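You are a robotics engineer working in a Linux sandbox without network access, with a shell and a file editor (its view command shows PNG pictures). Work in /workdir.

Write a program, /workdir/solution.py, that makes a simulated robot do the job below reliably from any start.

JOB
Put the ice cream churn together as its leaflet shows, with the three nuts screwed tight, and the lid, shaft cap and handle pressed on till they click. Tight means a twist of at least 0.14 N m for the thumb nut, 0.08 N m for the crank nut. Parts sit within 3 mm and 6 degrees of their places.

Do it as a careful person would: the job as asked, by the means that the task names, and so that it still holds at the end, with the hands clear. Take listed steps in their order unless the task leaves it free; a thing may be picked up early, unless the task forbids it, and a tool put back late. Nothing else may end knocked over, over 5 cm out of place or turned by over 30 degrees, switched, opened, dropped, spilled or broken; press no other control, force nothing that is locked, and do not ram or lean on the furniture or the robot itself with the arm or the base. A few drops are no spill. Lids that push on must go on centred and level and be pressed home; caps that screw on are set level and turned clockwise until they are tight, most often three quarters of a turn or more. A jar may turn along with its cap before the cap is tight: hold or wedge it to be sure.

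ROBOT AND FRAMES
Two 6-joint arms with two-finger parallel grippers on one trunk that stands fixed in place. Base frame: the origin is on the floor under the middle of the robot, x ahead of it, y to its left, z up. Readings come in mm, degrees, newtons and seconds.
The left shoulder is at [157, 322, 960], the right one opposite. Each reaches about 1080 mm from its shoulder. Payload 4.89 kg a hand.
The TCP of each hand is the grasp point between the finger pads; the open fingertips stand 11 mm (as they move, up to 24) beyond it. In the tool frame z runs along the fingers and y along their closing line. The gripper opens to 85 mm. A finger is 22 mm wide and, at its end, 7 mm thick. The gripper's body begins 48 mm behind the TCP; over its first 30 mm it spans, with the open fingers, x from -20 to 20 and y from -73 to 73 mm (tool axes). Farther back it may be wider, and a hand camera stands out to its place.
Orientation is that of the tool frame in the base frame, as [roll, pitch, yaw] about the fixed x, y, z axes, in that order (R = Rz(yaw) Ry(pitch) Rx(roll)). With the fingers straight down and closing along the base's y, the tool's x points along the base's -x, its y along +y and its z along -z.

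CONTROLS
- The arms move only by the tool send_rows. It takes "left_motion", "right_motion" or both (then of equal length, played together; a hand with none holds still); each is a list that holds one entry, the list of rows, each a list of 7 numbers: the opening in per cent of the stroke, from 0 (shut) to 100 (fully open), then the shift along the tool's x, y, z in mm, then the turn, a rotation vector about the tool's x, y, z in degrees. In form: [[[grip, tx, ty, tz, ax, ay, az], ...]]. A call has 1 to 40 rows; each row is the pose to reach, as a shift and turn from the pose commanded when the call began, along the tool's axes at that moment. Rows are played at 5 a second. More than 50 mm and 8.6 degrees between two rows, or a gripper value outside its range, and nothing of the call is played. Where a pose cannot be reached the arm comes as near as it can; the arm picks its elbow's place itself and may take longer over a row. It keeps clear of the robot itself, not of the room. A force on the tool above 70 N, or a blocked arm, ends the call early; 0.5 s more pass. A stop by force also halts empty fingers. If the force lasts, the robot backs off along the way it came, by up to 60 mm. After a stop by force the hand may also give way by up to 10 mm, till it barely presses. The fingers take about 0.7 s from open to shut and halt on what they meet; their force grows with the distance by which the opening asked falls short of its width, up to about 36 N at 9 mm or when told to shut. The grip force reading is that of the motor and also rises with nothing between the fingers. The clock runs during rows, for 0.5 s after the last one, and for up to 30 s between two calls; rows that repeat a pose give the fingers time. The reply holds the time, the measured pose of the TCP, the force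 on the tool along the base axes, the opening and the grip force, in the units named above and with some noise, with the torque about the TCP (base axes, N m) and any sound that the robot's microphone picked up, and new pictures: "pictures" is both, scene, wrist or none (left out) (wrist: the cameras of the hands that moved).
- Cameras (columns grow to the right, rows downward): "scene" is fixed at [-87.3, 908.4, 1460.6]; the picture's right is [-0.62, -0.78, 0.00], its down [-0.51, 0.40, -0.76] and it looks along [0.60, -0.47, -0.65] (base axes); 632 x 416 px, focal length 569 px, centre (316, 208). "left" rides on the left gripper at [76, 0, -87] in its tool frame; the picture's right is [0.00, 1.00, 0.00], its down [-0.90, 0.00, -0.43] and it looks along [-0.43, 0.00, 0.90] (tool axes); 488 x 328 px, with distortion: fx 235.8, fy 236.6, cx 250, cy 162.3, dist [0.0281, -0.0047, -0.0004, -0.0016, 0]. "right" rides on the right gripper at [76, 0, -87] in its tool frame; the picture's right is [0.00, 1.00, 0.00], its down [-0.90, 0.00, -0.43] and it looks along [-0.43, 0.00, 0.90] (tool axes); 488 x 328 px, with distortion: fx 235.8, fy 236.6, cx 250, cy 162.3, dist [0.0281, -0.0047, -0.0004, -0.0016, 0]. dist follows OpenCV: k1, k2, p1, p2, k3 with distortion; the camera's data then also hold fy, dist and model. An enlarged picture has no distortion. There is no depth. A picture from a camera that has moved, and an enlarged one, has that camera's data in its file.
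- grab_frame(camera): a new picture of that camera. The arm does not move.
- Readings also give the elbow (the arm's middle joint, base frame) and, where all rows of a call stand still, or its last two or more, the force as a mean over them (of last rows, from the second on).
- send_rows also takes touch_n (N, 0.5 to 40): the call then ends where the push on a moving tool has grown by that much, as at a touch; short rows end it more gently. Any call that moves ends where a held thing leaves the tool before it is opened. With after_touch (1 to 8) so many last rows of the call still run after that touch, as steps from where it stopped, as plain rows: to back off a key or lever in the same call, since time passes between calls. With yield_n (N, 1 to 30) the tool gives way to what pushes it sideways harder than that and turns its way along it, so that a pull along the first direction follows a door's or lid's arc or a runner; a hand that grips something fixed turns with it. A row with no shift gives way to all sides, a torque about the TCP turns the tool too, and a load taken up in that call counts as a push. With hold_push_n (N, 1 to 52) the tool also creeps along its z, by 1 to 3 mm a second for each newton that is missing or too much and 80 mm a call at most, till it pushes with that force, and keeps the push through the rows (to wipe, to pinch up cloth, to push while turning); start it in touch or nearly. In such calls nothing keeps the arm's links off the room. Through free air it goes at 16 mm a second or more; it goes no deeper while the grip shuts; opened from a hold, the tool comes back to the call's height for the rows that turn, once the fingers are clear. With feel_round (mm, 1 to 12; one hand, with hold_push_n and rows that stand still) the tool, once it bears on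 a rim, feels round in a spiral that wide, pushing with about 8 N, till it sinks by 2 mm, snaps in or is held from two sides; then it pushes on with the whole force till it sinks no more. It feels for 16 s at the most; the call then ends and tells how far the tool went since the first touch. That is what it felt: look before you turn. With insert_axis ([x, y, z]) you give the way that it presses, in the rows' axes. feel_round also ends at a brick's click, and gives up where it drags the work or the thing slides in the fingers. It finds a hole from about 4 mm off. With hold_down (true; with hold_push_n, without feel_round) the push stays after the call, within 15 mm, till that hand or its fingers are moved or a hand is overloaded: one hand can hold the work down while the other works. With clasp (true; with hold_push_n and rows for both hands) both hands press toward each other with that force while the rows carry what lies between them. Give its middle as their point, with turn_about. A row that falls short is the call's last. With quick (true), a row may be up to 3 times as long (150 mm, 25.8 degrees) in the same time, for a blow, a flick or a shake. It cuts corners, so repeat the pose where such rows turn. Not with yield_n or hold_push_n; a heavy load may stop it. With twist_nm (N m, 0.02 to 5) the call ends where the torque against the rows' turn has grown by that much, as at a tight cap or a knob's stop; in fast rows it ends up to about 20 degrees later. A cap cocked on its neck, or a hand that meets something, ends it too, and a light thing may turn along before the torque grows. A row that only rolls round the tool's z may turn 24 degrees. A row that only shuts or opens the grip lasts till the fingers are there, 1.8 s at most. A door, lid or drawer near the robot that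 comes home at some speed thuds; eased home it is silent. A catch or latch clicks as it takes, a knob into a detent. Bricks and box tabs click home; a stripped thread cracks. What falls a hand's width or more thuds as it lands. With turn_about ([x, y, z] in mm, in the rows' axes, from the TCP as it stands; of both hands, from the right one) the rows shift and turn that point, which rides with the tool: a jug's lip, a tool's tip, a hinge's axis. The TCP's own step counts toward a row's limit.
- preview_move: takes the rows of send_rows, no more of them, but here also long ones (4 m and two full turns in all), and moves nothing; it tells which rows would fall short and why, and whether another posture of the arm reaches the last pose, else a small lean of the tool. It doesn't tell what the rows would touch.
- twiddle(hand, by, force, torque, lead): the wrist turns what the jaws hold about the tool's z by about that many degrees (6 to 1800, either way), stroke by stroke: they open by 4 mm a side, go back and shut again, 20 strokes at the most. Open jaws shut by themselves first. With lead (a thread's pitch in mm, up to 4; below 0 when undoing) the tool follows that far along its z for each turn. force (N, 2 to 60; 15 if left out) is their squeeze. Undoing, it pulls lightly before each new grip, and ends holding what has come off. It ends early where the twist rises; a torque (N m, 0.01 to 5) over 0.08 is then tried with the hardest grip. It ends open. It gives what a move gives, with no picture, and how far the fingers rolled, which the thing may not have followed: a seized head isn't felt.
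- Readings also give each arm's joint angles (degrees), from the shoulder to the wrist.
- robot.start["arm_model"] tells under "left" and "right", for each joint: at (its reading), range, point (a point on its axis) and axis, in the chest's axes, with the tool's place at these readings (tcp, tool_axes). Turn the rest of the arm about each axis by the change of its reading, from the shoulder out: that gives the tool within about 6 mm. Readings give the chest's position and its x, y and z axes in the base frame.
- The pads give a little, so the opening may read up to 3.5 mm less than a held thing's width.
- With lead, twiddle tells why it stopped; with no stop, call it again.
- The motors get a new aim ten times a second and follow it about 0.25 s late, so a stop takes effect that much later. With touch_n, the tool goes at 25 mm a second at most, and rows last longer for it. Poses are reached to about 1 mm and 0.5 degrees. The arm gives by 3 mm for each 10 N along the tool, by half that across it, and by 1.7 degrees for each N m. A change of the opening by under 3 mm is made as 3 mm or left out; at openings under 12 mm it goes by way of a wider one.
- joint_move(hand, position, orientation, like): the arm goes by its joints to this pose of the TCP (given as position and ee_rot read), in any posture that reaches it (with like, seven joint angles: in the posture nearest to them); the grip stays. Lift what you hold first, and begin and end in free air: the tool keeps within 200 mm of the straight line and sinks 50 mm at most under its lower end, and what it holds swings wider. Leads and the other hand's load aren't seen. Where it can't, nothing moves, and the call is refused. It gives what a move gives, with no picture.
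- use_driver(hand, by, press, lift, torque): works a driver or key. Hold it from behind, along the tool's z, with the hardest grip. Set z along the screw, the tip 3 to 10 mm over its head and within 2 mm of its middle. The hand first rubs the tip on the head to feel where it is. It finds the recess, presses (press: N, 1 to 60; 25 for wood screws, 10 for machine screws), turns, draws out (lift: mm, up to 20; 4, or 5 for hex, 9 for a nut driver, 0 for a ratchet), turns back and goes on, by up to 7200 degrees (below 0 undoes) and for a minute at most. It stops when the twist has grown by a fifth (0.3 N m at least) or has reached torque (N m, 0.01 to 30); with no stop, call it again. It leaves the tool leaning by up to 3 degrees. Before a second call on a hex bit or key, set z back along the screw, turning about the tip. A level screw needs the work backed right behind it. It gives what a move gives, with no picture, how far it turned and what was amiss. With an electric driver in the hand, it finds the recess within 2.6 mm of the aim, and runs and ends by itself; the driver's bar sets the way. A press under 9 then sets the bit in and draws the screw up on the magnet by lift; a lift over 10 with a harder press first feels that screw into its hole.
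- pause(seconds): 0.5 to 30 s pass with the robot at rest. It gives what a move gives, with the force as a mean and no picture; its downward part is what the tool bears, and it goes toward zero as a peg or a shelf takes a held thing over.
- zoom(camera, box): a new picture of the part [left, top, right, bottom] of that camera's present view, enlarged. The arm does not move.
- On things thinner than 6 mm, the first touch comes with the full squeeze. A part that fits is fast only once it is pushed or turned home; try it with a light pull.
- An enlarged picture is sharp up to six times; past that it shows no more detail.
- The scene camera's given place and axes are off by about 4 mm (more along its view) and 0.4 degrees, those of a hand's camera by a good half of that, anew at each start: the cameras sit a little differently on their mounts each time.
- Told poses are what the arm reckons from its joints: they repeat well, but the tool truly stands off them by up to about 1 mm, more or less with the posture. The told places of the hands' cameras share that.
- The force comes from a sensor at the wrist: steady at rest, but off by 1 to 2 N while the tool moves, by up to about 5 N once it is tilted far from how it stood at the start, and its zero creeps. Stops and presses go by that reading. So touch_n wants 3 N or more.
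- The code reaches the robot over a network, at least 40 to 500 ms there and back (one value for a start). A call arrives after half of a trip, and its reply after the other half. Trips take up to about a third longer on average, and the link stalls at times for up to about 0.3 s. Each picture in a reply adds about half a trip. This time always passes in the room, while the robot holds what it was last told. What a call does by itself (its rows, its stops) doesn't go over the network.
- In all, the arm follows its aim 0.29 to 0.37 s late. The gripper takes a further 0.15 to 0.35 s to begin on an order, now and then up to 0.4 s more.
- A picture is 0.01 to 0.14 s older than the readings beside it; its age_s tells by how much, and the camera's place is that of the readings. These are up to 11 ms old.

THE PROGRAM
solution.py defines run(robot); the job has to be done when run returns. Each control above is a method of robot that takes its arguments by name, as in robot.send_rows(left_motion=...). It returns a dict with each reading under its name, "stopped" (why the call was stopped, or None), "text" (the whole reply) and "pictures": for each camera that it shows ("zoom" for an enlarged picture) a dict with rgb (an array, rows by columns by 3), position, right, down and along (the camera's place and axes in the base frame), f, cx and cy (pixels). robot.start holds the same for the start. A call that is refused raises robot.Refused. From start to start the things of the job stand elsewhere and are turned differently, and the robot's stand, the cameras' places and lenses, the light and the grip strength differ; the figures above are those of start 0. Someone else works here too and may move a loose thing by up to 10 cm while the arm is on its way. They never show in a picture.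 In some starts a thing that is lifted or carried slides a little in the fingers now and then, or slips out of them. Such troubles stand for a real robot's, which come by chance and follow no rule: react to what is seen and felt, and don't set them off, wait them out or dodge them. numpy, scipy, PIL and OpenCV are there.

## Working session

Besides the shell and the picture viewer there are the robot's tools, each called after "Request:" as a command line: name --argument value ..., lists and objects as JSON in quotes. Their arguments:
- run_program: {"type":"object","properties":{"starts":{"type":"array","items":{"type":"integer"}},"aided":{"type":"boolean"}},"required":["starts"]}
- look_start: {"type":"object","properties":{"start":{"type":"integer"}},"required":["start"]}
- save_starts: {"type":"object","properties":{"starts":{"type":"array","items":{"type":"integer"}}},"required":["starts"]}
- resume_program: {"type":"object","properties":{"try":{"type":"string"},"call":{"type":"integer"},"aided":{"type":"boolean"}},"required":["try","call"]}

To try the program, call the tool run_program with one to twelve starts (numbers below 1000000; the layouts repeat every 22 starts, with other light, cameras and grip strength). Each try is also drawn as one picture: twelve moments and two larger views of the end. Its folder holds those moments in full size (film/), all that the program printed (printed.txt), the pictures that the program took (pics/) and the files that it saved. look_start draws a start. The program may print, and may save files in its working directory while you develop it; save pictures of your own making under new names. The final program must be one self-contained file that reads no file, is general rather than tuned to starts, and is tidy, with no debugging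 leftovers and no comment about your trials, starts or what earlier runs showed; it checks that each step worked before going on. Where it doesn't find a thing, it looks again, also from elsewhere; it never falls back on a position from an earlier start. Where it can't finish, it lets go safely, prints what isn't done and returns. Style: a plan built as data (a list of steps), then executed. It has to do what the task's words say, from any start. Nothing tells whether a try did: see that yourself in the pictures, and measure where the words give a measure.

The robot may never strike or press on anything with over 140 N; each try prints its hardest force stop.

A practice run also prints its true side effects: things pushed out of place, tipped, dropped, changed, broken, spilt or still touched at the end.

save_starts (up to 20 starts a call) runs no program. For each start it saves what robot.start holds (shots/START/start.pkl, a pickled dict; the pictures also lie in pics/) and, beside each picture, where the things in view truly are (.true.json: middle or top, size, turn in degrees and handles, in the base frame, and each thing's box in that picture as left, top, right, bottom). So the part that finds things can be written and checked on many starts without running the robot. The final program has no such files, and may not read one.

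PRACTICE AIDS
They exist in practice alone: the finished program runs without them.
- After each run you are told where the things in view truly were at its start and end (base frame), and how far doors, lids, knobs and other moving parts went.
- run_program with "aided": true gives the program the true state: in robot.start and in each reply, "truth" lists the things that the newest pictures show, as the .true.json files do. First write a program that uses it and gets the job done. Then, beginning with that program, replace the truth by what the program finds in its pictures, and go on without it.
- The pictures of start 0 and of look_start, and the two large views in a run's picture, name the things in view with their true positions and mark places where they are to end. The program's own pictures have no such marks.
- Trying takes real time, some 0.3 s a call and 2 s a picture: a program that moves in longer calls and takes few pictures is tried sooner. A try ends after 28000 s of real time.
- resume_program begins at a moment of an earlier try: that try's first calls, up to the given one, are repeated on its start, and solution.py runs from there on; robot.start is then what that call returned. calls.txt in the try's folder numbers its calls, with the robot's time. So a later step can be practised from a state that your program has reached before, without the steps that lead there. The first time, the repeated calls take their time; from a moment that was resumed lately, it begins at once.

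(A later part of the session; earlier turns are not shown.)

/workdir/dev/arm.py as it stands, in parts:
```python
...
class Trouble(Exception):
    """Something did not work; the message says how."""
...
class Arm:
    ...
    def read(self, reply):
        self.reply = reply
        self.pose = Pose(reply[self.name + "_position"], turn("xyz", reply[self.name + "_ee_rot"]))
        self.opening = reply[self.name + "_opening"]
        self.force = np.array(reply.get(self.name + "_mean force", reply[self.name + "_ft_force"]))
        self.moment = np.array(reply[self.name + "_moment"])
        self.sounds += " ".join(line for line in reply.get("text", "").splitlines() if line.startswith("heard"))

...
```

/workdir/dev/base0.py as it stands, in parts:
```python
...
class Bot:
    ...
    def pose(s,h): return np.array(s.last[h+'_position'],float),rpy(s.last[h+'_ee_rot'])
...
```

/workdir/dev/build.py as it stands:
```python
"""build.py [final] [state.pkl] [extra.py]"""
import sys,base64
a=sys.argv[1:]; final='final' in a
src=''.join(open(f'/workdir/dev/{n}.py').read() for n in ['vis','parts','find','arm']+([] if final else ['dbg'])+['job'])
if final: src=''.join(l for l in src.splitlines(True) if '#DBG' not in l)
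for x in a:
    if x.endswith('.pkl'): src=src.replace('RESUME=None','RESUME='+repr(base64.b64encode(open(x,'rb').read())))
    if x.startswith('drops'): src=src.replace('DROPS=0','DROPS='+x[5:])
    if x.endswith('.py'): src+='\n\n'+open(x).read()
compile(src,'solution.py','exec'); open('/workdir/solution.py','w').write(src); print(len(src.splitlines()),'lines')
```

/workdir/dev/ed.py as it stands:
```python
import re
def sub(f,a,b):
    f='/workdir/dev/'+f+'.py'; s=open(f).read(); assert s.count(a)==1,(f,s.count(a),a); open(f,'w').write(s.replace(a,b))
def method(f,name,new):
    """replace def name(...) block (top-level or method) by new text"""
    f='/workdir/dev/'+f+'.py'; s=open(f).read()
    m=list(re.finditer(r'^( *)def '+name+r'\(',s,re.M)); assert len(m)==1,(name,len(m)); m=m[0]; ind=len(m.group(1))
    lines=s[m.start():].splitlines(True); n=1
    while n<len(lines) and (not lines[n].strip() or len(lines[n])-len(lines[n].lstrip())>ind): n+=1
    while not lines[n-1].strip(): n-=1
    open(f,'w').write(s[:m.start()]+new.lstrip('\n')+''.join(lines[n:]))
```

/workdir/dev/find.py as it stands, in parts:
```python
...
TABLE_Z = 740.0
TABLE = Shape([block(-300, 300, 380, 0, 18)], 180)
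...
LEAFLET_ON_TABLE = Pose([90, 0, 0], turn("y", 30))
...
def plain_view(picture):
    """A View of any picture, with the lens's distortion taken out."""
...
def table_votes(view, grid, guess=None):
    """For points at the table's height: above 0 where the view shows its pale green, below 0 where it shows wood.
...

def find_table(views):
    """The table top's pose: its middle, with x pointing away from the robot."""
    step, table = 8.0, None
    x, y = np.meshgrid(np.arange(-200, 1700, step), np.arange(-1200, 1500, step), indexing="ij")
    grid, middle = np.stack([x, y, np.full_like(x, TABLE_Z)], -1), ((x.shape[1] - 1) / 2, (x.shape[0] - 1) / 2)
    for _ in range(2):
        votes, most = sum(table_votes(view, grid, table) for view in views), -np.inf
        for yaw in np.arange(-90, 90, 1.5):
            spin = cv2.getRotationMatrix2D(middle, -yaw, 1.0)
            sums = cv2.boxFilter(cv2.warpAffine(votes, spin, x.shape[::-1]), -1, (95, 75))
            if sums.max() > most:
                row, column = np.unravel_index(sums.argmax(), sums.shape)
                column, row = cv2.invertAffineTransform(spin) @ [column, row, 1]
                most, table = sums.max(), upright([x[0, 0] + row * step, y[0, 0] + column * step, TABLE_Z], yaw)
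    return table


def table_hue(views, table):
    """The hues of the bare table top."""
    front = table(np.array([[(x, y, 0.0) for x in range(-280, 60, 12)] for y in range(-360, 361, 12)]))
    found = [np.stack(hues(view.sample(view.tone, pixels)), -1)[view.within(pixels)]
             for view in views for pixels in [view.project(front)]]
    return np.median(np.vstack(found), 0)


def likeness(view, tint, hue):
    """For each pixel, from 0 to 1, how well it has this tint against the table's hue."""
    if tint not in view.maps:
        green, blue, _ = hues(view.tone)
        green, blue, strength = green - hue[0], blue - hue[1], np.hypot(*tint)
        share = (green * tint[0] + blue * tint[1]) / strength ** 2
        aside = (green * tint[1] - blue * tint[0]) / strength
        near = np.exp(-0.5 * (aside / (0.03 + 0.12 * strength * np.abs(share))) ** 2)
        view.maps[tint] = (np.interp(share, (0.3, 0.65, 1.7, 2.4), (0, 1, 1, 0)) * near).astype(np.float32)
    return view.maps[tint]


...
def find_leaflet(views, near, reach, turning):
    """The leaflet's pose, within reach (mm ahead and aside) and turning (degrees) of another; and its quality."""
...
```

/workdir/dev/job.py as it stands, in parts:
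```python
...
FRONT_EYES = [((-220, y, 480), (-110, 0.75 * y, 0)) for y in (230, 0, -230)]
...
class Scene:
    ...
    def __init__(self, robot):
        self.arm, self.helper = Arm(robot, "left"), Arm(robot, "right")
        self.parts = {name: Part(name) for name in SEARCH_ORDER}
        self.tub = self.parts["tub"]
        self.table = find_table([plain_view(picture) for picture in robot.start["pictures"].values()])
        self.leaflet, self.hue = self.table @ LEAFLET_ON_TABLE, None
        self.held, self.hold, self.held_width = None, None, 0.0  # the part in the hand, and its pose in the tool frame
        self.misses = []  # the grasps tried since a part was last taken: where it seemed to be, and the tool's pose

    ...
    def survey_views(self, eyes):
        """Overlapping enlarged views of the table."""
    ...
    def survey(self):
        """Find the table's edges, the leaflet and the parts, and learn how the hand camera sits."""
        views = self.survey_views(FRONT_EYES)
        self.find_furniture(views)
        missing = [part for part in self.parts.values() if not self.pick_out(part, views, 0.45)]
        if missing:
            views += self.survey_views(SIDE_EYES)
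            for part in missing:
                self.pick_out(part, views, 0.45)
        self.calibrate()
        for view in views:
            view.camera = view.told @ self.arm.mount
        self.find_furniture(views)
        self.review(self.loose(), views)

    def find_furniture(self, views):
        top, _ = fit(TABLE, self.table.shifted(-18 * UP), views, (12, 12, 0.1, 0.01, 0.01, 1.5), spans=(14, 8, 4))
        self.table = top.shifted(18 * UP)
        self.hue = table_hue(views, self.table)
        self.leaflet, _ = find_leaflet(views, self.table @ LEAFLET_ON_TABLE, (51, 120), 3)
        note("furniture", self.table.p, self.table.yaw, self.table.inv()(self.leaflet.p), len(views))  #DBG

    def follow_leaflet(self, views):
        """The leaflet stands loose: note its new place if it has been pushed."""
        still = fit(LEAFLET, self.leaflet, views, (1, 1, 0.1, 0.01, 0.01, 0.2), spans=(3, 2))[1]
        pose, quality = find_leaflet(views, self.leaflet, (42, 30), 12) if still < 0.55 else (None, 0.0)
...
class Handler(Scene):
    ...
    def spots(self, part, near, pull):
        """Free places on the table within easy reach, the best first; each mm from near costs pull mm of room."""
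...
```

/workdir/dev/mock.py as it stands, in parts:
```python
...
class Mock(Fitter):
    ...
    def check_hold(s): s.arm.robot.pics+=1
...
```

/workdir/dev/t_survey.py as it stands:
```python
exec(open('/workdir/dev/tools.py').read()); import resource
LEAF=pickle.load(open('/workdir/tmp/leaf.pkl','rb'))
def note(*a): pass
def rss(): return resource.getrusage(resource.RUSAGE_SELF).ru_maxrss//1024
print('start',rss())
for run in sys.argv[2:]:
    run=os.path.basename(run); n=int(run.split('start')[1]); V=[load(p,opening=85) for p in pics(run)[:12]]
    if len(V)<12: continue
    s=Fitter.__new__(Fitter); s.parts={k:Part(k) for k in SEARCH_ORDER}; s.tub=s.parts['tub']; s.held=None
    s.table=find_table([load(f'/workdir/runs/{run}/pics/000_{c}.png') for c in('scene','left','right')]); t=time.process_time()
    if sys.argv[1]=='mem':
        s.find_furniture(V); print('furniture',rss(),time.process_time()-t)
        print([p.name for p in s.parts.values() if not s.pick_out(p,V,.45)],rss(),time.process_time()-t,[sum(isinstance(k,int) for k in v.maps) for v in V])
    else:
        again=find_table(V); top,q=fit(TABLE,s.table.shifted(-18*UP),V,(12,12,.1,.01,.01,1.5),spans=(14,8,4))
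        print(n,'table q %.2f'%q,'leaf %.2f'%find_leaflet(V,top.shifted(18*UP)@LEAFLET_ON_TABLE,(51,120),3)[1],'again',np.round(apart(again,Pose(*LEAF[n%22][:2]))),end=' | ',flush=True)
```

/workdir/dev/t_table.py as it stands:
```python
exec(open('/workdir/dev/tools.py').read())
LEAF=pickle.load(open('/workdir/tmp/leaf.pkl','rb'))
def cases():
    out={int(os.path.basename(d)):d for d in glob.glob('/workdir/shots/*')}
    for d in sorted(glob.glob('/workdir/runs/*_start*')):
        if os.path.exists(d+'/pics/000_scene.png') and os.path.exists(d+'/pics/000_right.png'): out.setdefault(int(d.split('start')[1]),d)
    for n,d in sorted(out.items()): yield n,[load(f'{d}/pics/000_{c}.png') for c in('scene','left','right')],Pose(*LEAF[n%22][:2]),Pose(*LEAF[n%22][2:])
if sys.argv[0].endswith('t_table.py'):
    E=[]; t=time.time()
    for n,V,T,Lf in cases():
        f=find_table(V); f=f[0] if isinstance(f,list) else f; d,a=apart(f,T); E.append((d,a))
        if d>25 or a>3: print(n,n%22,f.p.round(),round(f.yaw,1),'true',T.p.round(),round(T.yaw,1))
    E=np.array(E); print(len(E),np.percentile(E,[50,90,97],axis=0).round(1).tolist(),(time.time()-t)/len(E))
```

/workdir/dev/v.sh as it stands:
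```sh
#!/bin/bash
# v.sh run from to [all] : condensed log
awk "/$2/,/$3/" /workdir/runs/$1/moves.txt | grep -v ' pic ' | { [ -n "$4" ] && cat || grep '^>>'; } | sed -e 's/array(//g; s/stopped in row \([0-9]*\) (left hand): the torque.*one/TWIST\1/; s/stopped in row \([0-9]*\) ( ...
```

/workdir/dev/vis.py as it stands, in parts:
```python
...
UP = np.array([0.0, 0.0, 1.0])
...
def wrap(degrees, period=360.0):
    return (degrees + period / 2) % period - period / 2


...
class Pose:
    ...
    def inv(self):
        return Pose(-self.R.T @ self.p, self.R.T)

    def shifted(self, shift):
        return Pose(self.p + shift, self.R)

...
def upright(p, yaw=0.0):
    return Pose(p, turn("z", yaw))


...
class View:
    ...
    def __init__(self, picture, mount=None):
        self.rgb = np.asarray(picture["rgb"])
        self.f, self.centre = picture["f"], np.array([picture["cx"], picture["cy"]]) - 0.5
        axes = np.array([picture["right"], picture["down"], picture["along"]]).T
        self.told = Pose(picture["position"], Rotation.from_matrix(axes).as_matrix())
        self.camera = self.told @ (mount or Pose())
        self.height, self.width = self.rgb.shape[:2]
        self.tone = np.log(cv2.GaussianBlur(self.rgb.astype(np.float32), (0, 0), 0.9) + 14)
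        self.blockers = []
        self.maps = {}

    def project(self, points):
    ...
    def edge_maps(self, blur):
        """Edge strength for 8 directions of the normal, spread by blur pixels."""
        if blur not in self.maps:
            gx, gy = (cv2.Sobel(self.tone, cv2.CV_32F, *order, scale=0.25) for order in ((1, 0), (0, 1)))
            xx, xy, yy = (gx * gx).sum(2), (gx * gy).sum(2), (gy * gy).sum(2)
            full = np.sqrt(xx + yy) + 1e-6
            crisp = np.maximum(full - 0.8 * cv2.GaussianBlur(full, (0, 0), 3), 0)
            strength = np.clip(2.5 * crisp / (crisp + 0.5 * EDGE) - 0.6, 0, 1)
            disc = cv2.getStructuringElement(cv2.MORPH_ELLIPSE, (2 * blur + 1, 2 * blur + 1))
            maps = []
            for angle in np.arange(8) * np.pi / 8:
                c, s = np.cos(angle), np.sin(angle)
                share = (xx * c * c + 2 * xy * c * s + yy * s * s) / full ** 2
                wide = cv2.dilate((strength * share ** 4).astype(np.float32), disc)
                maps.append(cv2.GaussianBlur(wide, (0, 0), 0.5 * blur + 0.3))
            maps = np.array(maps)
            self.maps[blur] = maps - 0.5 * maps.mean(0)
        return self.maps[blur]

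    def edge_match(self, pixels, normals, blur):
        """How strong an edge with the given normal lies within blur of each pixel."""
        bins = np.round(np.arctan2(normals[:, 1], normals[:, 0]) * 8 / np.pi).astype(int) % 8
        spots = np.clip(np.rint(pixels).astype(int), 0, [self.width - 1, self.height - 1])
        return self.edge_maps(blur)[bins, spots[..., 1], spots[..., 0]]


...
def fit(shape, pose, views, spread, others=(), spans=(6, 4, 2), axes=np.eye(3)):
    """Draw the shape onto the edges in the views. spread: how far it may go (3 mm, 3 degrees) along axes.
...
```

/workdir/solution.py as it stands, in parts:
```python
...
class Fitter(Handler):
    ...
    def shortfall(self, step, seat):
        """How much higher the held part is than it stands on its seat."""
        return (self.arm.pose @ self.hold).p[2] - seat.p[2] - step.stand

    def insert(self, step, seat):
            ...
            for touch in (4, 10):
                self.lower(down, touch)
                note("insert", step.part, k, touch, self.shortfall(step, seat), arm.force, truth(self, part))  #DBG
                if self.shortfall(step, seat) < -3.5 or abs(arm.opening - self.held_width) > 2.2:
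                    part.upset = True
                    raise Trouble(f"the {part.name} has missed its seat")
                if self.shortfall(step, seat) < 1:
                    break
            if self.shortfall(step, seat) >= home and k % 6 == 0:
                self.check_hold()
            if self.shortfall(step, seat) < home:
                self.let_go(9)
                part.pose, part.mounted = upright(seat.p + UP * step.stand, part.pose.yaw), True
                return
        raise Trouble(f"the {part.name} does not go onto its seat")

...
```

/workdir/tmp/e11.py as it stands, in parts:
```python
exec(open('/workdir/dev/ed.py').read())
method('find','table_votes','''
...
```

```bash
cd /workdir; cat > tmp/e12.py <<'EOF'
exec(open('/workdir/dev/ed.py').read())
sub('vis','"""Edge strength for 8 directions of the normal, spread by blur pixels."""','"""Edge strength in per cent for 8 directions of the normal, spread by blur pixels."""')
sub('vis','self.maps[blur] = maps - 0.5 * maps.mean(0)','self.maps[blur] = np.rint(100 * maps - 50 * maps.mean(0)).astype(np.int8)')
sub('vis','return self.edge_maps(blur)[bins, spots[..., 1], spots[..., 0]]','return self.edge_maps(blur)[bins, spots[..., 1], spots[..., 0]] / 100')
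sub('vis','''        self.blockers = []
        self.maps = {}
''','''        self.blockers = []  # shapes and poses of what stands in the way
        self.maps, self.tint, self.tint_map = {}, None, None  # what has been worked out from it
''')
sub('find','    if tint not in view.maps:','    if view.tint != tint:')
sub('find','''        view.maps[tint] = (np.interp(share, (0.3, 0.65, 1.7, 2.4), (0, 1, 1, 0)) * near).astype(np.float32)
    return view.maps[tint]''','''        view.tint, view.tint_map = tint, np.float32(np.interp(share, (0.3, 0.65, 1.7, 2.4), (0, 1, 1, 0)) * near)
    return view.tint_map''')
method('find','find_table','''
def find_table(views):
    """The table top's pose (its middle, with x pointing away from the robot), and the next best that is turned otherwise."""
    step, found = 8.0, [None]
    x, y = np.meshgrid(np.arange(-200, 1700, step), np.arange(-1200, 1500, step), indexing="ij")
    grid, middle = np.stack([x, y, np.full_like(x, TABLE_Z)], -1), ((x.shape[1] - 1) / 2, (x.shape[0] - 1) / 2)

    def best_at(votes, yaw):
        spin = cv2.getRotationMatrix2D(middle, -yaw, 1.0)
        sums = cv2.boxFilter(cv2.warpAffine(votes, spin, x.shape[::-1]), -1, (95, 75))
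        row, column = np.unravel_index(sums.argmax(), sums.shape)
        column, row = cv2.invertAffineTransform(spin) @ [column, row, 1]
        return upright([x[0, 0] + row * step, y[0, 0] + column * step, TABLE_Z], yaw), sums.max()

    for _ in range(2):
        votes = sum(table_votes(view, grid, found[0]) for view in views)
        rated = [best_at(votes, yaw) for yaw in np.arange(-90, 90, 1.5)]
        found = [pose for pose, _ in sorted(rated, key=lambda pair: -pair[1])]
    return found[0], next(pose for pose in found if abs(wrap(pose.yaw - found[0].yaw, 180)) > 45)
''')
sub('find','''"""The table top's pose (its middle, with x pointing away from the robot), and the next best that is turned otherwise."""''','''"""The table top's pose (its middle, x pointing away from the robot), and the next best that is turned across it."""''')
sub('job','''        self.table = find_table([plain_view(picture) for picture in robot.start["pictures"].values()])
        self.leaflet, self.hue = self.table @ LEAFLET_ON_TABLE, None
''','''        self.table, self.leaflet, self.hue = None, None, None
''')
sub('job','''        views = self.survey_views(FRONT_EYES)
        self.find_furniture(views)
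        missing =''','''        likeliest, rival = find_table([plain_view(picture) for picture in self.arm.robot.start["pictures"].values()])
        for table, least in ((likeliest, 0.4), (rival, 0.4), (likeliest, 0.3)):
            self.table, self.leaflet = table, table @ LEAFLET_ON_TABLE
            views = self.survey_views(FRONT_EYES)
            if self.find_furniture(views) > least:
                break
        else:
            raise Trouble("the table and the leaflet cannot be made out")
        missing =''')
method('job','find_furniture','''
    def find_furniture(self, views):
        """Measure the table and find the leaflet on it. Returns how well the views confirm the leaflet."""
        top, _ = fit(TABLE, self.table.shifted(-18 * UP), views, (12, 12, 0.1, 0.01, 0.01, 1.5), spans=(14, 8, 4))
        self.table = top.shifted(18 * UP)
        self.hue = table_hue(views, self.table)
        self.leaflet, quality = find_leaflet(views, self.table @ LEAFLET_ON_TABLE, (51, 120), 3)
        note("furniture", quality, self.table.p, self.table.yaw, self.table.inv()(self.leaflet.p), len(views))  #DBG
        return quality
''')
EOF
python3 tmp/e12.py; sed -i 's/f=f\[0\] if isinstance(f,list) else f/f=f[0]/' dev/t_table.py; sed -i "s/for c in('scene','left','right')\]); t=/for c in('scene','left','right')])[0]; t=/; s/again=find_table(V)/again=find_table(V)[0]/" dev/t_survey.py; python3 dev/t_table.py; python3 dev/t_survey.py mem 030_start120; python3 dev/lint.py; grep -n "survey_views(eyes" dev/job.py
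```

```text
160 [[5.1, 0.2], [10.8, 0.6], [12.5, 1.5]] 0.2578239604830742
start 89
furniture 165 3.165540989
[] 212 16.258679271 [2, 2, 3, 3, 4, 4, 4, 3, 4, 3, 3, 4]
unused local any_way {'parts'}
unused def press
unused local press {'step'}
unused def screw
2363 lines; over 120: 1 over 130: 0 max 121
361:                views += self.survey_views(eyes)
```

```bash
cd /workdir; python3 - <<'EOF'
exec(open('/workdir/dev/ed.py').read())
sub('find','''"""The table top's pose (its middle, x pointing away from the robot), and the next best that is turned across it."""''','''"""The table top's pose (its middle, x pointing away from the robot), and the best one that lies across it."""''')
EOF
python3 dev/lint.py | tail -1; W=190 dev/v.sh 030_start127 'mount the first thumb' 'mount the second' all | grep -B16 -A12 'TROUBLE' | cut -c1-190; W=150 dev/v.sh 030_start127 'mount the lid' 'mount the bridge' | grep -B4 -A14 'TROUBLE' | grep -v '^review' | cut -c1-150;  W=150 dev/v.sh 030_start128 'mount the second' 'mount the large' | grep -B4 -A14 'TROUBLE' | grep -v '^review'| cut -c1-150
```

```text
2363 lines; over 120: 1 over 130: 0 max 121
hold (0.57, [ 0.15, -0.09, 0.27]), [-0.01, -0.19, -0. ])) (0.62, [ 1.04, -0.05, -0.6 ]), [-0.04, 0.7 , 0. ]))
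# 188 t 473.8 l 40 {'quick': True} p [724.4 485.6 945.4] r 13 e [-1. -0.5 1.3] [-0. -0.3 -0. ] F [ 0.7 0.2 -0.4] M [-0.03 0.11 -0.01] w 0 20.4 
# 189 t 476.4 l 8 {'quick': True} p [706.4 577.5 945.2] r 5 e [-0.3 -0.4 1.1] [-0. -0.3 -0. ] F [ 0.5 -0.8 0. ] M [0.1 0.07 0. ] w 0 20.4 
bring 0.83 [ 0.44 -0.47 -0.01] 0.32 
hold (0.54, [ 0.09, -0. , 0.08]), [0.02, 0.04, 0. ])) (0.63, [ 0.82, 0.05, -0.79]), [-0.02, 1. , -0. ]))
# 192 t 479.1 l 1 p [706.9 578.4 940.8] r 5 e [ 0.1 0.5 -0.3] [ 0.1 0.2 -0. ] F [ 0.7 -0.6 -0.1] M [0.09 0.1 0.01] w 0 20.4 
# 193 t 480.4 l 1 p [706.9 577.3 934.5] r 5 e [ 0.1 -0.6 0.4] [-0.1 -0.3 -0. ] F [ 0.3 0.2 -0.2] M [-0.02 0.03 0.01] w 0 20.4 
# 194 t 482.4 l 7 {'touch_n': 4} p [706.9 577.2 928. ] r 5 e [ 0. -0.4 0. ] [-0.2 -0.1 -0. ] F [ 1.7 -0.4 0.1] M [-0.1 0.08 0.01] w 0 19.6 stop5 touch
insert first thumb nut 0 4 2.76 [ 1.7 -0.4 0.1] 
# 195 t 484.3 l 4 {'touch_n': 10} p [707.3 577.7 927.4] r 5 e [ 0.4 0.1 -0. ] [-0.1 -0.1 -0.1] F [ 2.1 0.9 -1.4] M [0.02 0.01 0. ] w 0 19.6 stop4 touch
insert first thumb nut 0 10 2.16 [ 2.1 0.9 -1.4] 
# 196 t 486.4 l 2 p [706. 578.1 927.7] r 5 e [-0.9 0.5 0.3] [ 0.1 0.5 -0.1] F [ 1.1 -0.3 0.1] M [0.03 0.09 0. ] w 29.4 29.7 heard: thud
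sweep -165 165 7.30
# 197 t 488 l 2 {'touch_n': 4.0} p [706.2 577. 924.8] r 5 e [ 0.3 -0.5 -0.2] [-0. -0.1 -0. ] F [0.3 0.3 0.3] M [-0.05 0.07 0. ] w 29.4 29.7 
# 198 t 489.4 l 0 wait p [706.2 577. 924.8] r 5 e [ 0.3 -0.5 -0.2] [-0. -0.1 -0. ] F [0.2 0.2 0.3] M [0.01 0.06 0. ] w 29.4 29.7 
# 199 t 493.3 l 11 {'quick': True} p [706.1 577. 924.7] r 165 e [ 0.2 -0.5 -0.3] [-0.1 -0.2 -0. ] F [ 0.3 0.2 -0.4] M [-0.03 0.02 0. ] w 0 0 
TROUBLE the first thumb nut is not between the fingers
# 200 t 494.8 l 2 p [705.9 577.1 969.5] r 165 e [-0. -0.4 -0.5] [-0.1 -0.2 -0. ] F [ 0.4 0.2 -0.6] M [-0.04 0.07 -0.01] w 0 0 
# 201 t 496.5 l 3 {'quick': True} p [641.9 566.2 955.3] r 163 e [-0.1 0.3 0.1] [ 0.1 0.2 -0. ] F [ 0.8 -0.3 -0.1] M [0.03 0.14 0. ] w 0 0 
# 204 t 499.4 l 3 {'quick': True} p [706.2 576.9 955.3] r 165 e [ 0.3 -0.6 0.1] [-0.2 -0.1 -0. ] F [-0.1 -0.3 0.2] M [ 0.02 -0.01 0. ] w 0 0 
measure tub 0.88 [630.02 577.36 740.12] 0.83 0.01 moved [0.12 0.07 0.42] 0.69 
measure first thumb nut 0.12 [707.63 578.56 886.68] -29.41 0.04 moved [ 1.59 0.1 -1.22] 0.00 
measure first thumb nut 0.12 [707.67 578.69 893.48] -29.41 0.02 moved [ 1.62 0.22 -0.52] -0.00 
measure first thumb nut 0.12 [707.61 578.75 893.81] -29.41 0.02 moved [ 1.57 0.28 -1.39] 0.00 
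measure first thumb nut 0.10 [707.44 577.74 900.51] -29.41 0.09 moved [ 1.39 -0.73 0.41] -0.00 
offset first thumb nut 0.12 [1.62 0.22 5.58] 0.02
# 207 t 506.5 l 1 p [706.1 577. 955.4] r 165 e [-0.1 0.1 0.1] [ 0. -0.1 -0. ] F [-0.1 -0.2 0.1] M [0. 0.02 0.02] w 85 84.8 
# 208 t 511.3 l 18 {'quick': True} p [ 635. 535. 1040.8] r -16 e [0.3 0.5 0.3] [-0.1 -0. 0.1] F [ 0.9 -0.3 0.4] M [0.03 0.1 0.02] w 85 84.8 
# 213 t 516.1 l 2 {'quick': True} p [ 634. 623. 1040.1] r -35 e [-0.5 0.5 -0.4] [ 0.3 0.1 -0.1] F [ 0.2 -0.1 0.1] M [ 0. 0.03 -0.02] w 85 84.8 
measure dasher 0.70 [631.5 576.82 754.92] 14.22 0.37 moved [ 0.02 -0.24 0.46] -0.18 
measure lid 0.85 [472.57 885.7 739.8 ] moved [ 1.1 -0.18 1.16] -0.00 
colour 1.00
take lid 0.00 [-0.44 0.26 0.02] 0 
TROUBLE the fingers missed the lid
leaflet 0.40 0.52 [ -9.92 -28.58 -5.72] -3.82
scrutinise lid 0.83 3 [435.09 838.3 751.89] 0.18 
measure tub 0.91 [629.78 576.59 739.99] 0.50 0.01 moved [-0.42 -0.05 0.37] 0.30 
measure canister 0.96 [630.24 576.72 752.29] -14.86 0.05 moved [ 0.04 -0.04 0.03] -0.00 
measure dasher 0.83 [630.95 577.11 755.39] 14.81 0.18 moved [-0.13 0.32 0.09] 0.29 
measure lid 0.88 [435.47 838.4 740.16] 3.16 0.22 moved [ 0.39 0.13 -0.38] 0.00 
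colour 1.00
===== mount the second thumb nut call 235 real 1383 cpu 136
measure second thumb nut 0.58 [808.87 202.73 740.86] moved [ 0.85 -2.01 1.28] 0.00 
colour 0.92
take second thumb nut 0.00 [ 0.07 -0.33 0.39] 0 
TROUBLE the fingers missed the second thumb nut
leaflet 0.73 0.00 None None
scrutinise second thumb nut 0.74 3 [831.42 147.31 747.15] 0.47 
measure tub 0.78 [702.86 30.61 740.26] 43.17 0.01 moved [-0.1 0.89 0.51] -0.71 
measure second thumb nut 0.74 [831.08 146.93 740.58] 1.61 0.38 moved [-0.37 -0.33 0.34] 0.00 
colour 1.00
take second thumb nut 20.00 [ 0.02 -0.89 -0.22] 0 
hold (0.18, [-0.06, 0.07, 0.04]), [0.02, 0.03, 0. ])) (0.7, [-1.22, -0.09, -0.07]), [-0.07, 0.17, 0. ]))
bring 0.75 [-0.22 -0.4 -0.1 ] 0.58 
hold (0.67, [-0.03, 0.03, -0.04]), [-0.05, -0. , -0. ])) (0.67, [-0.06, 0.03, 0.03]), [-0.05, 0.06, -0. ]))
insert second thumb nut 0 4 5.03 [ 0.4 -0.4 1.2] 
```

```bash
cd /workdir; python3 - <<'EOF'
exec(open('/workdir/dev/ed.py').read())
sub('job','''            if self.shortfall(step, seat) >= home and k % 6 == 0:
                self.check_hold()
''','''            if self.shortfall(step, seat) >= 1 and (self.shortfall(step, seat) < home or k % 6 == 0):
                self.check_hold()  # a part that has slid in the fingers is not where it seems to be
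''')
EOF
python3 dev/build.py final; awk 'length>120' solution.py; python3 dev/mock.py 5 | cut -c1-100; python3 dev/build.py; rm -rf runs/00* runs/01[0-5]*/pics; du -sh runs
```

```text
2363 lines
    A colour cast may make white things pass for green; given a guess at the table, its own tint is learnt from there."""
5 OK t816 calls364 pics156 carry10969 high1983 rise2598 cpu88 ['canister/10', 'dasher/20', 'sw130', 
2480 lines
4.1G	runs
```

```bash
cd /workdir; sed -i 's/given a guess at the table, its own tint is learnt from there\./given a guess at the table, its tint is learnt there./' dev/find.py; python3 dev/build.py
```

```text
2480 lines
```

Request:
run_program --starts '[123,132,133,134,135,136,137,138,139]' --aided false

```text
start 123: the program ran to its end; ended at 1334 s after 701 calls; force stops 0; side effects: none; picture: runs/035_start123/film.png
truly, at the start (base frame, mm): churn tub middle [683.0, 47.0, 820.0], turned -35.0 degrees; churn canister middle [815.0, 196.0, 794.0], turned -46.0 degrees; churn dasher middle [955.0, 183.0, 814.0], turned -42.0 degrees; gear bridge middle [631.0, 175.0, 770.0], turned -135.0 degrees; large gear middle [809.0, 339.0, 745.0], turned 169.0 degrees; small gear middle [620.0, -70.0, 760.0], turned 148.0 degrees; churn crank middle [531.0, -15.0, 753.0], turned -113.0 degrees; canister lid middle [905.0, 283.0, 751.0], turned 127.0 degrees; thumb nut middle [613.0, 223.0, 747.0], turned 98.0 degrees; thumb nut middle [521.0, 84.0, 747.0], turned -176.0 degrees; shaft cap middle [920.0, 391.0, 747.0], turned -119.0 degrees; crank nut middle [793.0, -19.0, 748.0], turned -7.0 degrees; crank handle middle [587.0, -145.0, 752.0], turned 95.0 degrees; churn leaflet middle [899.0, -99.0, 873.0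], turned -136.0 degrees
truly, at the end (base frame, mm): churn tub middle [682.0, 47.0, 820.0], turned -36.0 degrees; churn canister middle [683.0, 46.0, 806.0], turned -61.0 degrees; churn dasher middle [677.0, 49.0, 830.0], turned -115.0 degrees; gear bridge middle [683.0, 45.0, 908.0], turned 144.0 degrees; large gear middle [684.0, 46.0, 893.0], turned 113.0 degrees; small gear middle [654.0, 66.0, 908.0], turned -42.0 degrees; churn crank middle [658.0, 98.0, 927.0], turned 83.0 degrees; canister lid middle [683.0, 46.0, 864.0], turned 112.0 degrees; thumb nut middle [744.0, 2.0, 895.0], turned 75.0 degrees; thumb nut middle [621.0, 91.0, 895.0], turned 152.0 degrees; shaft cap middle [684.0, 46.0, 905.0], turned 169.0 degrees; crank nut middle [654.0, 66.0, 937.0], turned -7.0 degrees; crank handle middle [663.0, 132.0, 939.0], turned -152.0 degrees; churn leaflet middle [899.0, -99.0, 873.0], turned -136.0 degrees
the first thumb nut slipped out of the fingers
the second thumb nut slipped out of the fingers
the large gear slipped out of the fingers
The churn is put together.

start 132: the program ran to its end; ended at 1492 s after 702 calls; force stops 0; side effects: none; picture: runs/035_start132/film.png
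truly, at the start (base frame, mm): churn tub middle [596.0, 285.0, 820.0], turned -115.0 degrees; churn canister middle [602.0, 532.0, 794.0], turned 4.0 degrees; churn dasher middle [705.0, 643.0, 814.0], turned 12.0 degrees; gear bridge middle [426.0, 439.0, 770.0], turned -105.0 degrees; large gear middle [491.0, 603.0, 745.0], turned -76.0 degrees; small gear middle [522.0, 443.0, 760.0], turned -133.0 degrees; churn crank middle [405.0, 94.0, 753.0], turned -148.0 degrees; canister lid middle [482.0, 711.0, 751.0], turned 81.0 degrees; thumb nut middle [675.0, 739.0, 747.0], turned 8.0 degrees; thumb nut middle [582.0, 416.0, 747.0], turned 84.0 degrees; shaft cap middle [376.0, 713.0, 747.0], turned -59.0 degrees; crank nut middle [558.0, 118.0, 748.0], turned 1.0 degrees; crank handle middle [463.0, 212.0, 752.0], turned -45.0 degrees
truly, at the end (base frame, mm): churn tub middle [597.0, 283.0, 820.0], turned -120.0 degrees; churn canister middle [596.0, 283.0, 806.0], turned -28.0 degrees; churn dasher middle [590.0, 280.0, 831.0], turned -59.0 degrees; gear bridge middle [596.0, 283.0, 908.0], turned -120.0 degrees; large gear middle [596.0, 284.0, 893.0], turned -131.0 degrees; small gear middle [578.0, 253.0, 908.0], turned -128.0 degrees; churn crank middle [546.0, 254.0, 926.0], turned 177.0 degrees; canister lid middle [596.0, 283.0, 864.0], turned 31.0 degrees; thumb nut middle [559.0, 217.0, 895.0], turned -55.0 degrees; thumb nut middle [635.0, 348.0, 895.0], turned 40.0 degrees; shaft cap middle [596.0, 284.0, 905.0], turned -162.0 degrees; crank nut middle [578.0, 253.0, 937.0], turned 22.0 degrees; crank handle middle [512.0, 257.0, 939.0], turned 175.0 degrees; churn leaflet middle [806.0, 385.0, 873.0], turned -90.0 degrees
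the first thumb nut slipped out of the fingers
the first thumb nut slipped out of the fingers
the fingers missed the first thumb nut
the crank slipped out of the fingers
The churn is put together.

start 133: the program ran to its end; ended at 1282 s after 656 calls; force stops 0; side effects: none; picture: runs/035_start133/film.png
truly, at the start (base frame, mm): churn tub middle [646.0, -77.0, 820.0], turned -32.0 degrees; churn canister middle [840.0, 47.0, 794.0], turned 128.0 degrees; churn dasher middle [744.0, 153.0, 814.0], turned 141.0 degrees; gear bridge middle [516.0, 61.0, 770.0], turned -131.0 degrees; large gear middle [774.0, 270.0, 745.0], turned 180.0 degrees; small gear middle [586.0, -223.0, 760.0], turned -146.0 degrees; churn crank middle [326.0, -160.0, 753.0], turned 115.0 degrees; canister lid middle [893.0, 143.0, 751.0], turned 41.0 degrees; thumb nut middle [968.0, 39.0, 747.0], turned 128.0 degrees; thumb nut middle [567.0, 34.0, 747.0], turned 177.0 degrees; shaft cap middle [644.0, 138.0, 747.0], turned -38.0 degrees; crank nut middle [460.0, -83.0, 748.0], turned 115.0 degrees; crank handle middle [422.0, -250.0, 752.0], turned 164.0 degrees; churn leaflet middle [807.0, -220.0, 873.0], turned -135.0 degrees; carton leaflet middle [966.0, -379.0, 873.0], turned 45.0 degrees
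truly, at the end (base frame, mm): churn tub middle [643.0, -76.0, 820.0], turned -34.0 degrees; churn canister middle [642.0, -76.0, 806.0], turned 111.0 degrees; churn dasher middle [650.0, -76.0, 831.0], turned 85.0 degrees; gear bridge middle [642.0, -76.0, 908.0], turned 145.0 degrees; large gear middle [643.0, -76.0, 893.0], turned 132.0 degrees; small gear middle [613.0, -56.0, 908.0], turned -38.0 degrees; churn crank middle [615.0, -24.0, 926.0], turned 86.0 degrees; canister lid middle [642.0, -76.0, 864.0], turned 21.0 degrees; thumb nut middle [706.0, -119.0, 895.0], turned 105.0 degrees; thumb nut middle [580.0, -34.0, 895.0], turned 164.0 degrees; shaft cap middle [643.0, -76.0, 905.0], turned -83.0 degrees; crank nut middle [613.0, -56.0, 937.0], turned 127.0 degrees; crank handle middle [617.0, 11.0, 939.0], turned 162.0 degrees; churn leaflet middle [807.0, -220.0, 873.0], turned -135.0 degrees
the second thumb nut slipped out of the fingers
The churn is put together.

start 134: the program ran to its end; ended at 1467 s after 730 calls; force stops 0; side effects: none; picture: runs/035_start134/film.png
truly, at the start (base frame, mm): churn tub middle [637.0, -73.0, 820.0], turned 132.0 degrees; churn canister middle [967.0, -10.0, 794.0], turned 55.0 degrees; churn dasher middle [810.0, 69.0, 814.0], turned 158.0 degrees; gear bridge middle [433.0, 41.0, 770.0], turned -147.0 degrees; large gear middle [613.0, 99.0, 745.0], turned -43.0 degrees; small gear middle [512.0, 1.0, 760.0], turned -38.0 degrees; churn crank middle [502.0, -173.0, 753.0], turned -20.0 degrees; canister lid middle [744.0, 180.0, 751.0], turned 73.0 degrees; thumb nut middle [553.0, 140.0, 747.0], turned -119.0 degrees; thumb nut middle [804.0, 262.0, 747.0], turned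 112.0 degrees; shaft cap middle [578.0, 57.0, 747.0], turned 95.0 degrees; crank handle middle [696.0, 80.0, 752.0], turned 122.0 degrees; churn leaflet middle [790.0, -220.0, 873.0], turned -133.0 degrees; carton leaflet middle [966.0, -379.0, 873.0], turned 45.0 degrees
truly, at the end (base frame, mm): churn tub middle [637.0, -74.0, 820.0], turned 131.0 degrees; churn canister middle [637.0, -74.0, 806.0], turned 52.0 degrees; churn dasher middle [645.0, -74.0, 830.0], turned 91.0 degrees; gear bridge middle [637.0, -74.0, 908.0], turned 131.0 degrees; large gear middle [638.0, -74.0, 893.0], turned -162.0 degrees; small gear middle [614.0, -48.0, 908.0], turned 124.0 degrees; churn crank middle [625.0, -17.0, 927.0], turned 69.0 degrees; canister lid middle [637.0, -74.0, 864.0], turned 56.0 degrees; thumb nut middle [587.0, -16.0, 895.0], turned -151.0 degrees; thumb nut middle [687.0, -131.0, 895.0], turned 77.0 degrees; shaft cap middle [638.0, -74.0, 905.0], turned 18.0 degrees; crank nut middle [614.0, -48.0, 937.0], turned 74.0 degrees; crank handle middle [638.0, 15.0, 939.0], turned -164.0 degrees; churn leaflet middle [790.0, -220.0, 873.0], turned -133.0 degrees
the large gear does not go onto its seat
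the fingers missed the small gear
The churn is put together.

start 135: the program ran to its end; ended at 1435 s after 590 calls; force stops 0; side effects: none; picture: runs/035_start135/film.png
truly, at the start (base frame, mm): churn tub middle [695.0, 30.0, 820.0], turned -135.0 degrees; churn canister middle [600.0, 150.0, 794.0], turned 89.0 degrees; churn dasher middle [826.0, 129.0, 814.0], turned 30.0 degrees; gear bridge middle [572.0, -91.0, 770.0], turned 147.0 degrees; large gear middle [695.0, 206.0, 745.0], turned 20.0 degrees; small gear middle [525.0, -201.0, 760.0], turned 40.0 degrees; churn crank middle [366.0, -100.0, 753.0], turned -74.0 degrees; canister lid middle [928.0, 178.0, 751.0], turned -45.0 degrees; thumb nut middle [851.0, 313.0, 747.0], turned -151.0 degrees; thumb nut middle [477.0, 80.0, 747.0], turned 167.0 degrees; shaft cap middle [746.0, 339.0, 747.0], turned 5.0 degrees; crank nut middle [507.0, -140.0, 748.0], turned 124.0 degrees; crank handle middle [429.0, -29.0, 752.0], turned -149.0 degrees; churn leaflet middle [853.0, -156.0, 873.0], turned -136.0 degrees
truly, at the end (base frame, mm): churn tub middle [695.0, 27.0, 820.0], turned -140.0 degrees; churn canister middle [694.0, 27.0, 806.0], turned 70.0 degrees; churn dasher middle [692.0, 22.0, 830.0], turned -22.0 degrees; gear bridge middle [695.0, 27.0, 908.0], turned -141.0 degrees; large gear middle [694.0, 28.0, 893.0], turned -34.0 degrees; small gear middle [667.0, 5.0, 908.0], turned -145.0 degrees; churn crank middle [637.0, 16.0, 926.0], turned 160.0 degrees; canister lid middle [694.0, 27.0, 864.0], turned -67.0 degrees; thumb nut middle [636.0, -21.0, 895.0], turned -178.0 degrees; thumb nut middle [753.0, 76.0, 895.0], turned -180.0 degrees;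 shaft cap middle [694.0, 28.0, 905.0], turned -58.0 degrees; crank nut middle [668.0, 5.0, 937.0], turned 146.0 degrees; crank handle middle [605.0, 28.0, 939.0], turned 17.0 degrees; churn leaflet middle [853.0, -156.0, 873.0], turned -136.0 degrees
the bridge slipped out of the fingers
the second thumb nut slipped out of the fingers
The churn is put together.

start 136: the program ran to its end; ended at 1170 s after 588 calls; force stops 0; side effects: none; picture: runs/035_start136/film.png
truly, at the start (base frame, mm): churn tub middle [649.0, 5.0, 820.0], turned 138.0 degrees; churn canister middle [1016.0, 159.0, 794.0], turned -135.0 degrees; churn dasher middle [768.0, 123.0, 814.0], turned 108.0 degrees; gear bridge middle [619.0, 170.0, 770.0], turned -142.0 degrees; large gear middle [874.0, 131.0, 745.0], turned -133.0 degrees; small gear middle [518.0, 78.0, 760.0], turned -114.0 degrees; churn crank middle [500.0, -82.0, 753.0], turned -122.0 degrees; canister lid middle [909.0, 215.0, 751.0], turned 50.0 degrees; thumb nut middle [719.0, 309.0, 747.0], turned 31.0 degrees; thumb nut middle [631.0, 264.0, 747.0], turned -86.0 degrees; shaft cap middle [741.0, 226.0, 747.0], turned -23.0 degrees; crank nut middle [567.0, -202.0, 748.0], turned 108.0 degrees; crank handle middle [421.0, 19.0, 752.0], turned -131.0 degrees; churn leaflet middle [836.0, -158.0, 873.0], turned -136.0 degrees
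truly, at the end (base frame, mm): churn tub middle [646.0, 6.0, 820.0], turned 138.0 degrees; churn canister middle [646.0, 6.0, 806.0], turned -150.0 degrees; churn dasher middle [652.0, 2.0, 830.0], turned 56.0 degrees; gear bridge middle [646.0, 5.0, 908.0], turned 138.0 degrees; large gear middle [647.0, 6.0, 893.0], turned 164.0 degrees; small gear middle [620.0, 29.0, 908.0], turned -47.0 degrees; churn crank middle [627.0, 60.0, 926.0], turned 77.0 degrees; canister lid middle [646.0, 6.0, 864.0], turned 33.0 degrees; thumb nut middle [702.0, -45.0, 895.0], turned -15.0 degrees; thumb nut middle [590.0, 58.0, 895.0], turned -110.0 degrees; shaft cap middle [647.0, 6.0, 905.0], turned -61.0 degrees; crank nut middle [620.0, 29.0, 937.0], turned 126.0 degrees; crank handle middle [635.0, 94.0, 939.0], turned -15.0 degrees; churn leaflet middle [836.0, -158.0, 873.0], turned -136.0 degrees
The churn is put together.

start 137: the program ran to its end; ended at 1240 s after 573 calls; force stops 0; side effects: none; picture: runs/035_start137/film.png
truly, at the start (base frame, mm): churn tub middle [775.0, 55.0, 820.0], turned -128.0 degrees; churn canister middle [931.0, 168.0, 794.0], turned -137.0 degrees; churn dasher middle [997.0, 280.0, 814.0], turned -159.0 degrees; gear bridge middle [617.0, 123.0, 770.0], turned 41.0 degrees; large gear middle [741.0, 252.0, 745.0], turned 143.0 degrees; small gear middle [506.0, 12.0, 760.0], turned -94.0 degrees; churn crank middle [611.0, -12.0, 753.0], turned 39.0 degrees; canister lid middle [845.0, 298.0, 751.0], turned -37.0 degrees; thumb nut middle [758.0, 354.0, 747.0], turned 171.0 degrees; thumb nut middle [528.0, 144.0, 747.0], turned -83.0 degrees; shaft cap middle [581.0, 179.0, 747.0], turned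 177.0 degrees; crank nut middle [428.0, -24.0, 748.0], turned 19.0 degrees; crank handle middle [650.0, -157.0, 752.0], turned -155.0 degrees
truly, at the end (base frame, mm): churn tub middle [774.0, 52.0, 820.0], turned -129.0 degrees; churn canister middle [773.0, 51.0, 806.0], turned -138.0 degrees; churn dasher middle [778.0, 56.0, 830.0], turned 130.0 degrees; gear bridge middle [773.0, 51.0, 908.0], turned -129.0 degrees; large gear middle [773.0, 52.0, 893.0], turned 58.0 degrees; small gear middle [751.0, 24.0, 908.0], turned 45.0 degrees; churn crank middle [719.0, 30.0, 926.0], turned 169.0 degrees; canister lid middle [773.0, 51.0, 864.0], turned -54.0 degrees; thumb nut middle [726.0, -8.0, 895.0], turned 160.0 degrees; thumb nut middle [822.0, 111.0, 895.0], turned -89.0 degrees; shaft cap middle [773.0, 52.0, 905.0], turned 116.0 degrees; crank nut middle [751.0, 24.0, 937.0], turned 44.0 degrees; crank handle middle [685.0, 36.0, 939.0], turned 14.0 degrees; churn leaflet middle [940.0, -77.0, 873.0], turned -134.0 degrees
The churn is put together.

start 138: the program ran to its end; ended at 1374 s after 687 calls; force stops 0; side effects: none; picture: runs/035_start138/film.png
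truly, at the start (base frame, mm): churn tub middle [599.0, 501.0, 820.0], turned 94.0 degrees; churn canister middle [654.0, 652.0, 794.0], turned -80.0 degrees; churn dasher middle [696.0, 813.0, 814.0], turned -9.0 degrees; gear bridge middle [387.0, 562.0, 770.0], turned -81.0 degrees; large gear middle [421.0, 709.0, 745.0], turned -145.0 degrees; small gear middle [556.0, 347.0, 760.0], turned 108.0 degrees; churn crank middle [424.0, 377.0, 753.0], turned 94.0 degrees; canister lid middle [490.0, 811.0, 751.0], turned 12.0 degrees; thumb nut middle [384.0, 788.0, 747.0], turned -91.0 degrees; thumb nut middle [495.0, 711.0, 747.0], turned 96.0 degrees; shaft cap middle [402.0, 831.0, 747.0], turned -93.0 degrees; crank nut middle [491.0, 319.0, 748.0], turned 48.0 degrees; crank handle middle [648.0, 312.0, 752.0], turned -58.0 degrees
truly, at the end (base frame, mm): churn tub middle [599.0, 502.0, 820.0], turned 93.0 degrees; churn canister middle [600.0, 503.0, 806.0], turned -80.0 degrees; churn dasher middle [593.0, 503.0, 830.0], turned -91.0 degrees; gear bridge middle [599.0, 503.0, 908.0], turned -88.0 degrees; large gear middle [599.0, 503.0, 893.0], turned 137.0 degrees; small gear middle [601.0, 468.0, 908.0], turned -94.0 degrees; churn crank middle [573.0, 452.0, 926.0], turned -149.0 degrees; canister lid middle [600.0, 503.0, 864.0], turned -16.0 degrees; thumb nut middle [603.0, 427.0, 895.0], turned -132.0 degrees; thumb nut middle [596.0, 578.0, 895.0], turned 46.0 degrees; shaft cap middle [599.0, 503.0, 905.0], turned 164.0 degrees; crank nut middle [600.0, 468.0, 937.0], turned 66.0 degrees; crank handle middle [543.0, 434.0, 939.0], turned 49.0 degrees; churn leaflet middle [816.0, 531.0, 873.0], turned -89.0 degrees
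the crank is not on its seat
the crank is not on its seat
the crank is not on its seat
The churn is put together.

start 139: the program ran to its end; ended at 1343 s after 590 calls; force stops 0; side effects: none; picture: runs/035_start139/film.png
truly, at the start (base frame, mm): churn tub middle [676.0, -8.0, 820.0], turned -134.0 degrees; churn canister middle [823.0, 81.0, 794.0], turned -141.0 degrees; churn dasher middle [981.0, 111.0, 814.0], turned 157.0 degrees; gear bridge middle [484.0, 54.0, 770.0], turned -135.0 degrees; large gear middle [603.0, -136.0, 745.0], turned 165.0 degrees; small gear middle [537.0, -100.0, 760.0], turned 178.0 degrees; churn crank middle [759.0, -69.0, 753.0], turned -140.0 degrees; canister lid middle [727.0, 282.0, 751.0], turned -143.0 degrees; thumb nut middle [766.0, 127.0, 747.0], turned 109.0 degrees; thumb nut middle [718.0, 141.0, 747.0], turned -98.0 degrees; shaft cap middle [792.0, 356.0, 747.0], turned 27.0 degrees; crank nut middle [572.0, 28.0, 748.0], turned 90.0 degrees; crank handle middle [397.0, -127.0, 752.0], turned 177.0 degrees; churn leaflet middle [843.0, -185.0, 873.0], turned -135.0 degrees; carton leaflet middle [1001.0, -344.0, 873.0], turned 45.0 degrees
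truly, at the end (base frame, mm): churn tub middle [675.0, -9.0, 820.0], turned -134.0 degrees; churn canister middle [675.0, -10.0, 806.0], turned -142.0 degrees; churn dasher middle [682.0, -8.0, 830.0], turned 102.0 degrees; gear bridge middle [675.0, -9.0, 908.0], turned -134.0 degrees; large gear middle [675.0, -9.0, 893.0], turned 150.0 degrees; small gear middle [650.0, -34.0, 908.0], turned -140.0 degrees; churn crank middle [619.0, -26.0, 926.0], turned 165.0 degrees; canister lid middle [675.0, -10.0, 864.0], turned -173.0 degrees; thumb nut middle [622.0, -63.0, 895.0], turned 94.0 degrees; thumb nut middle [728.0, 46.0, 895.0], turned -103.0 degrees; shaft cap middle [675.0, -9.0, 905.0], turned -52.0 degrees; crank nut middle [650.0, -34.0, 937.0], turned 74.0 degrees; crank handle middle [586.0, -16.0, 939.0], turned -29.0 degrees; churn leaflet middle [843.0, -185.0, 873.0], turned -135.0 degrees
The churn is put together.
```

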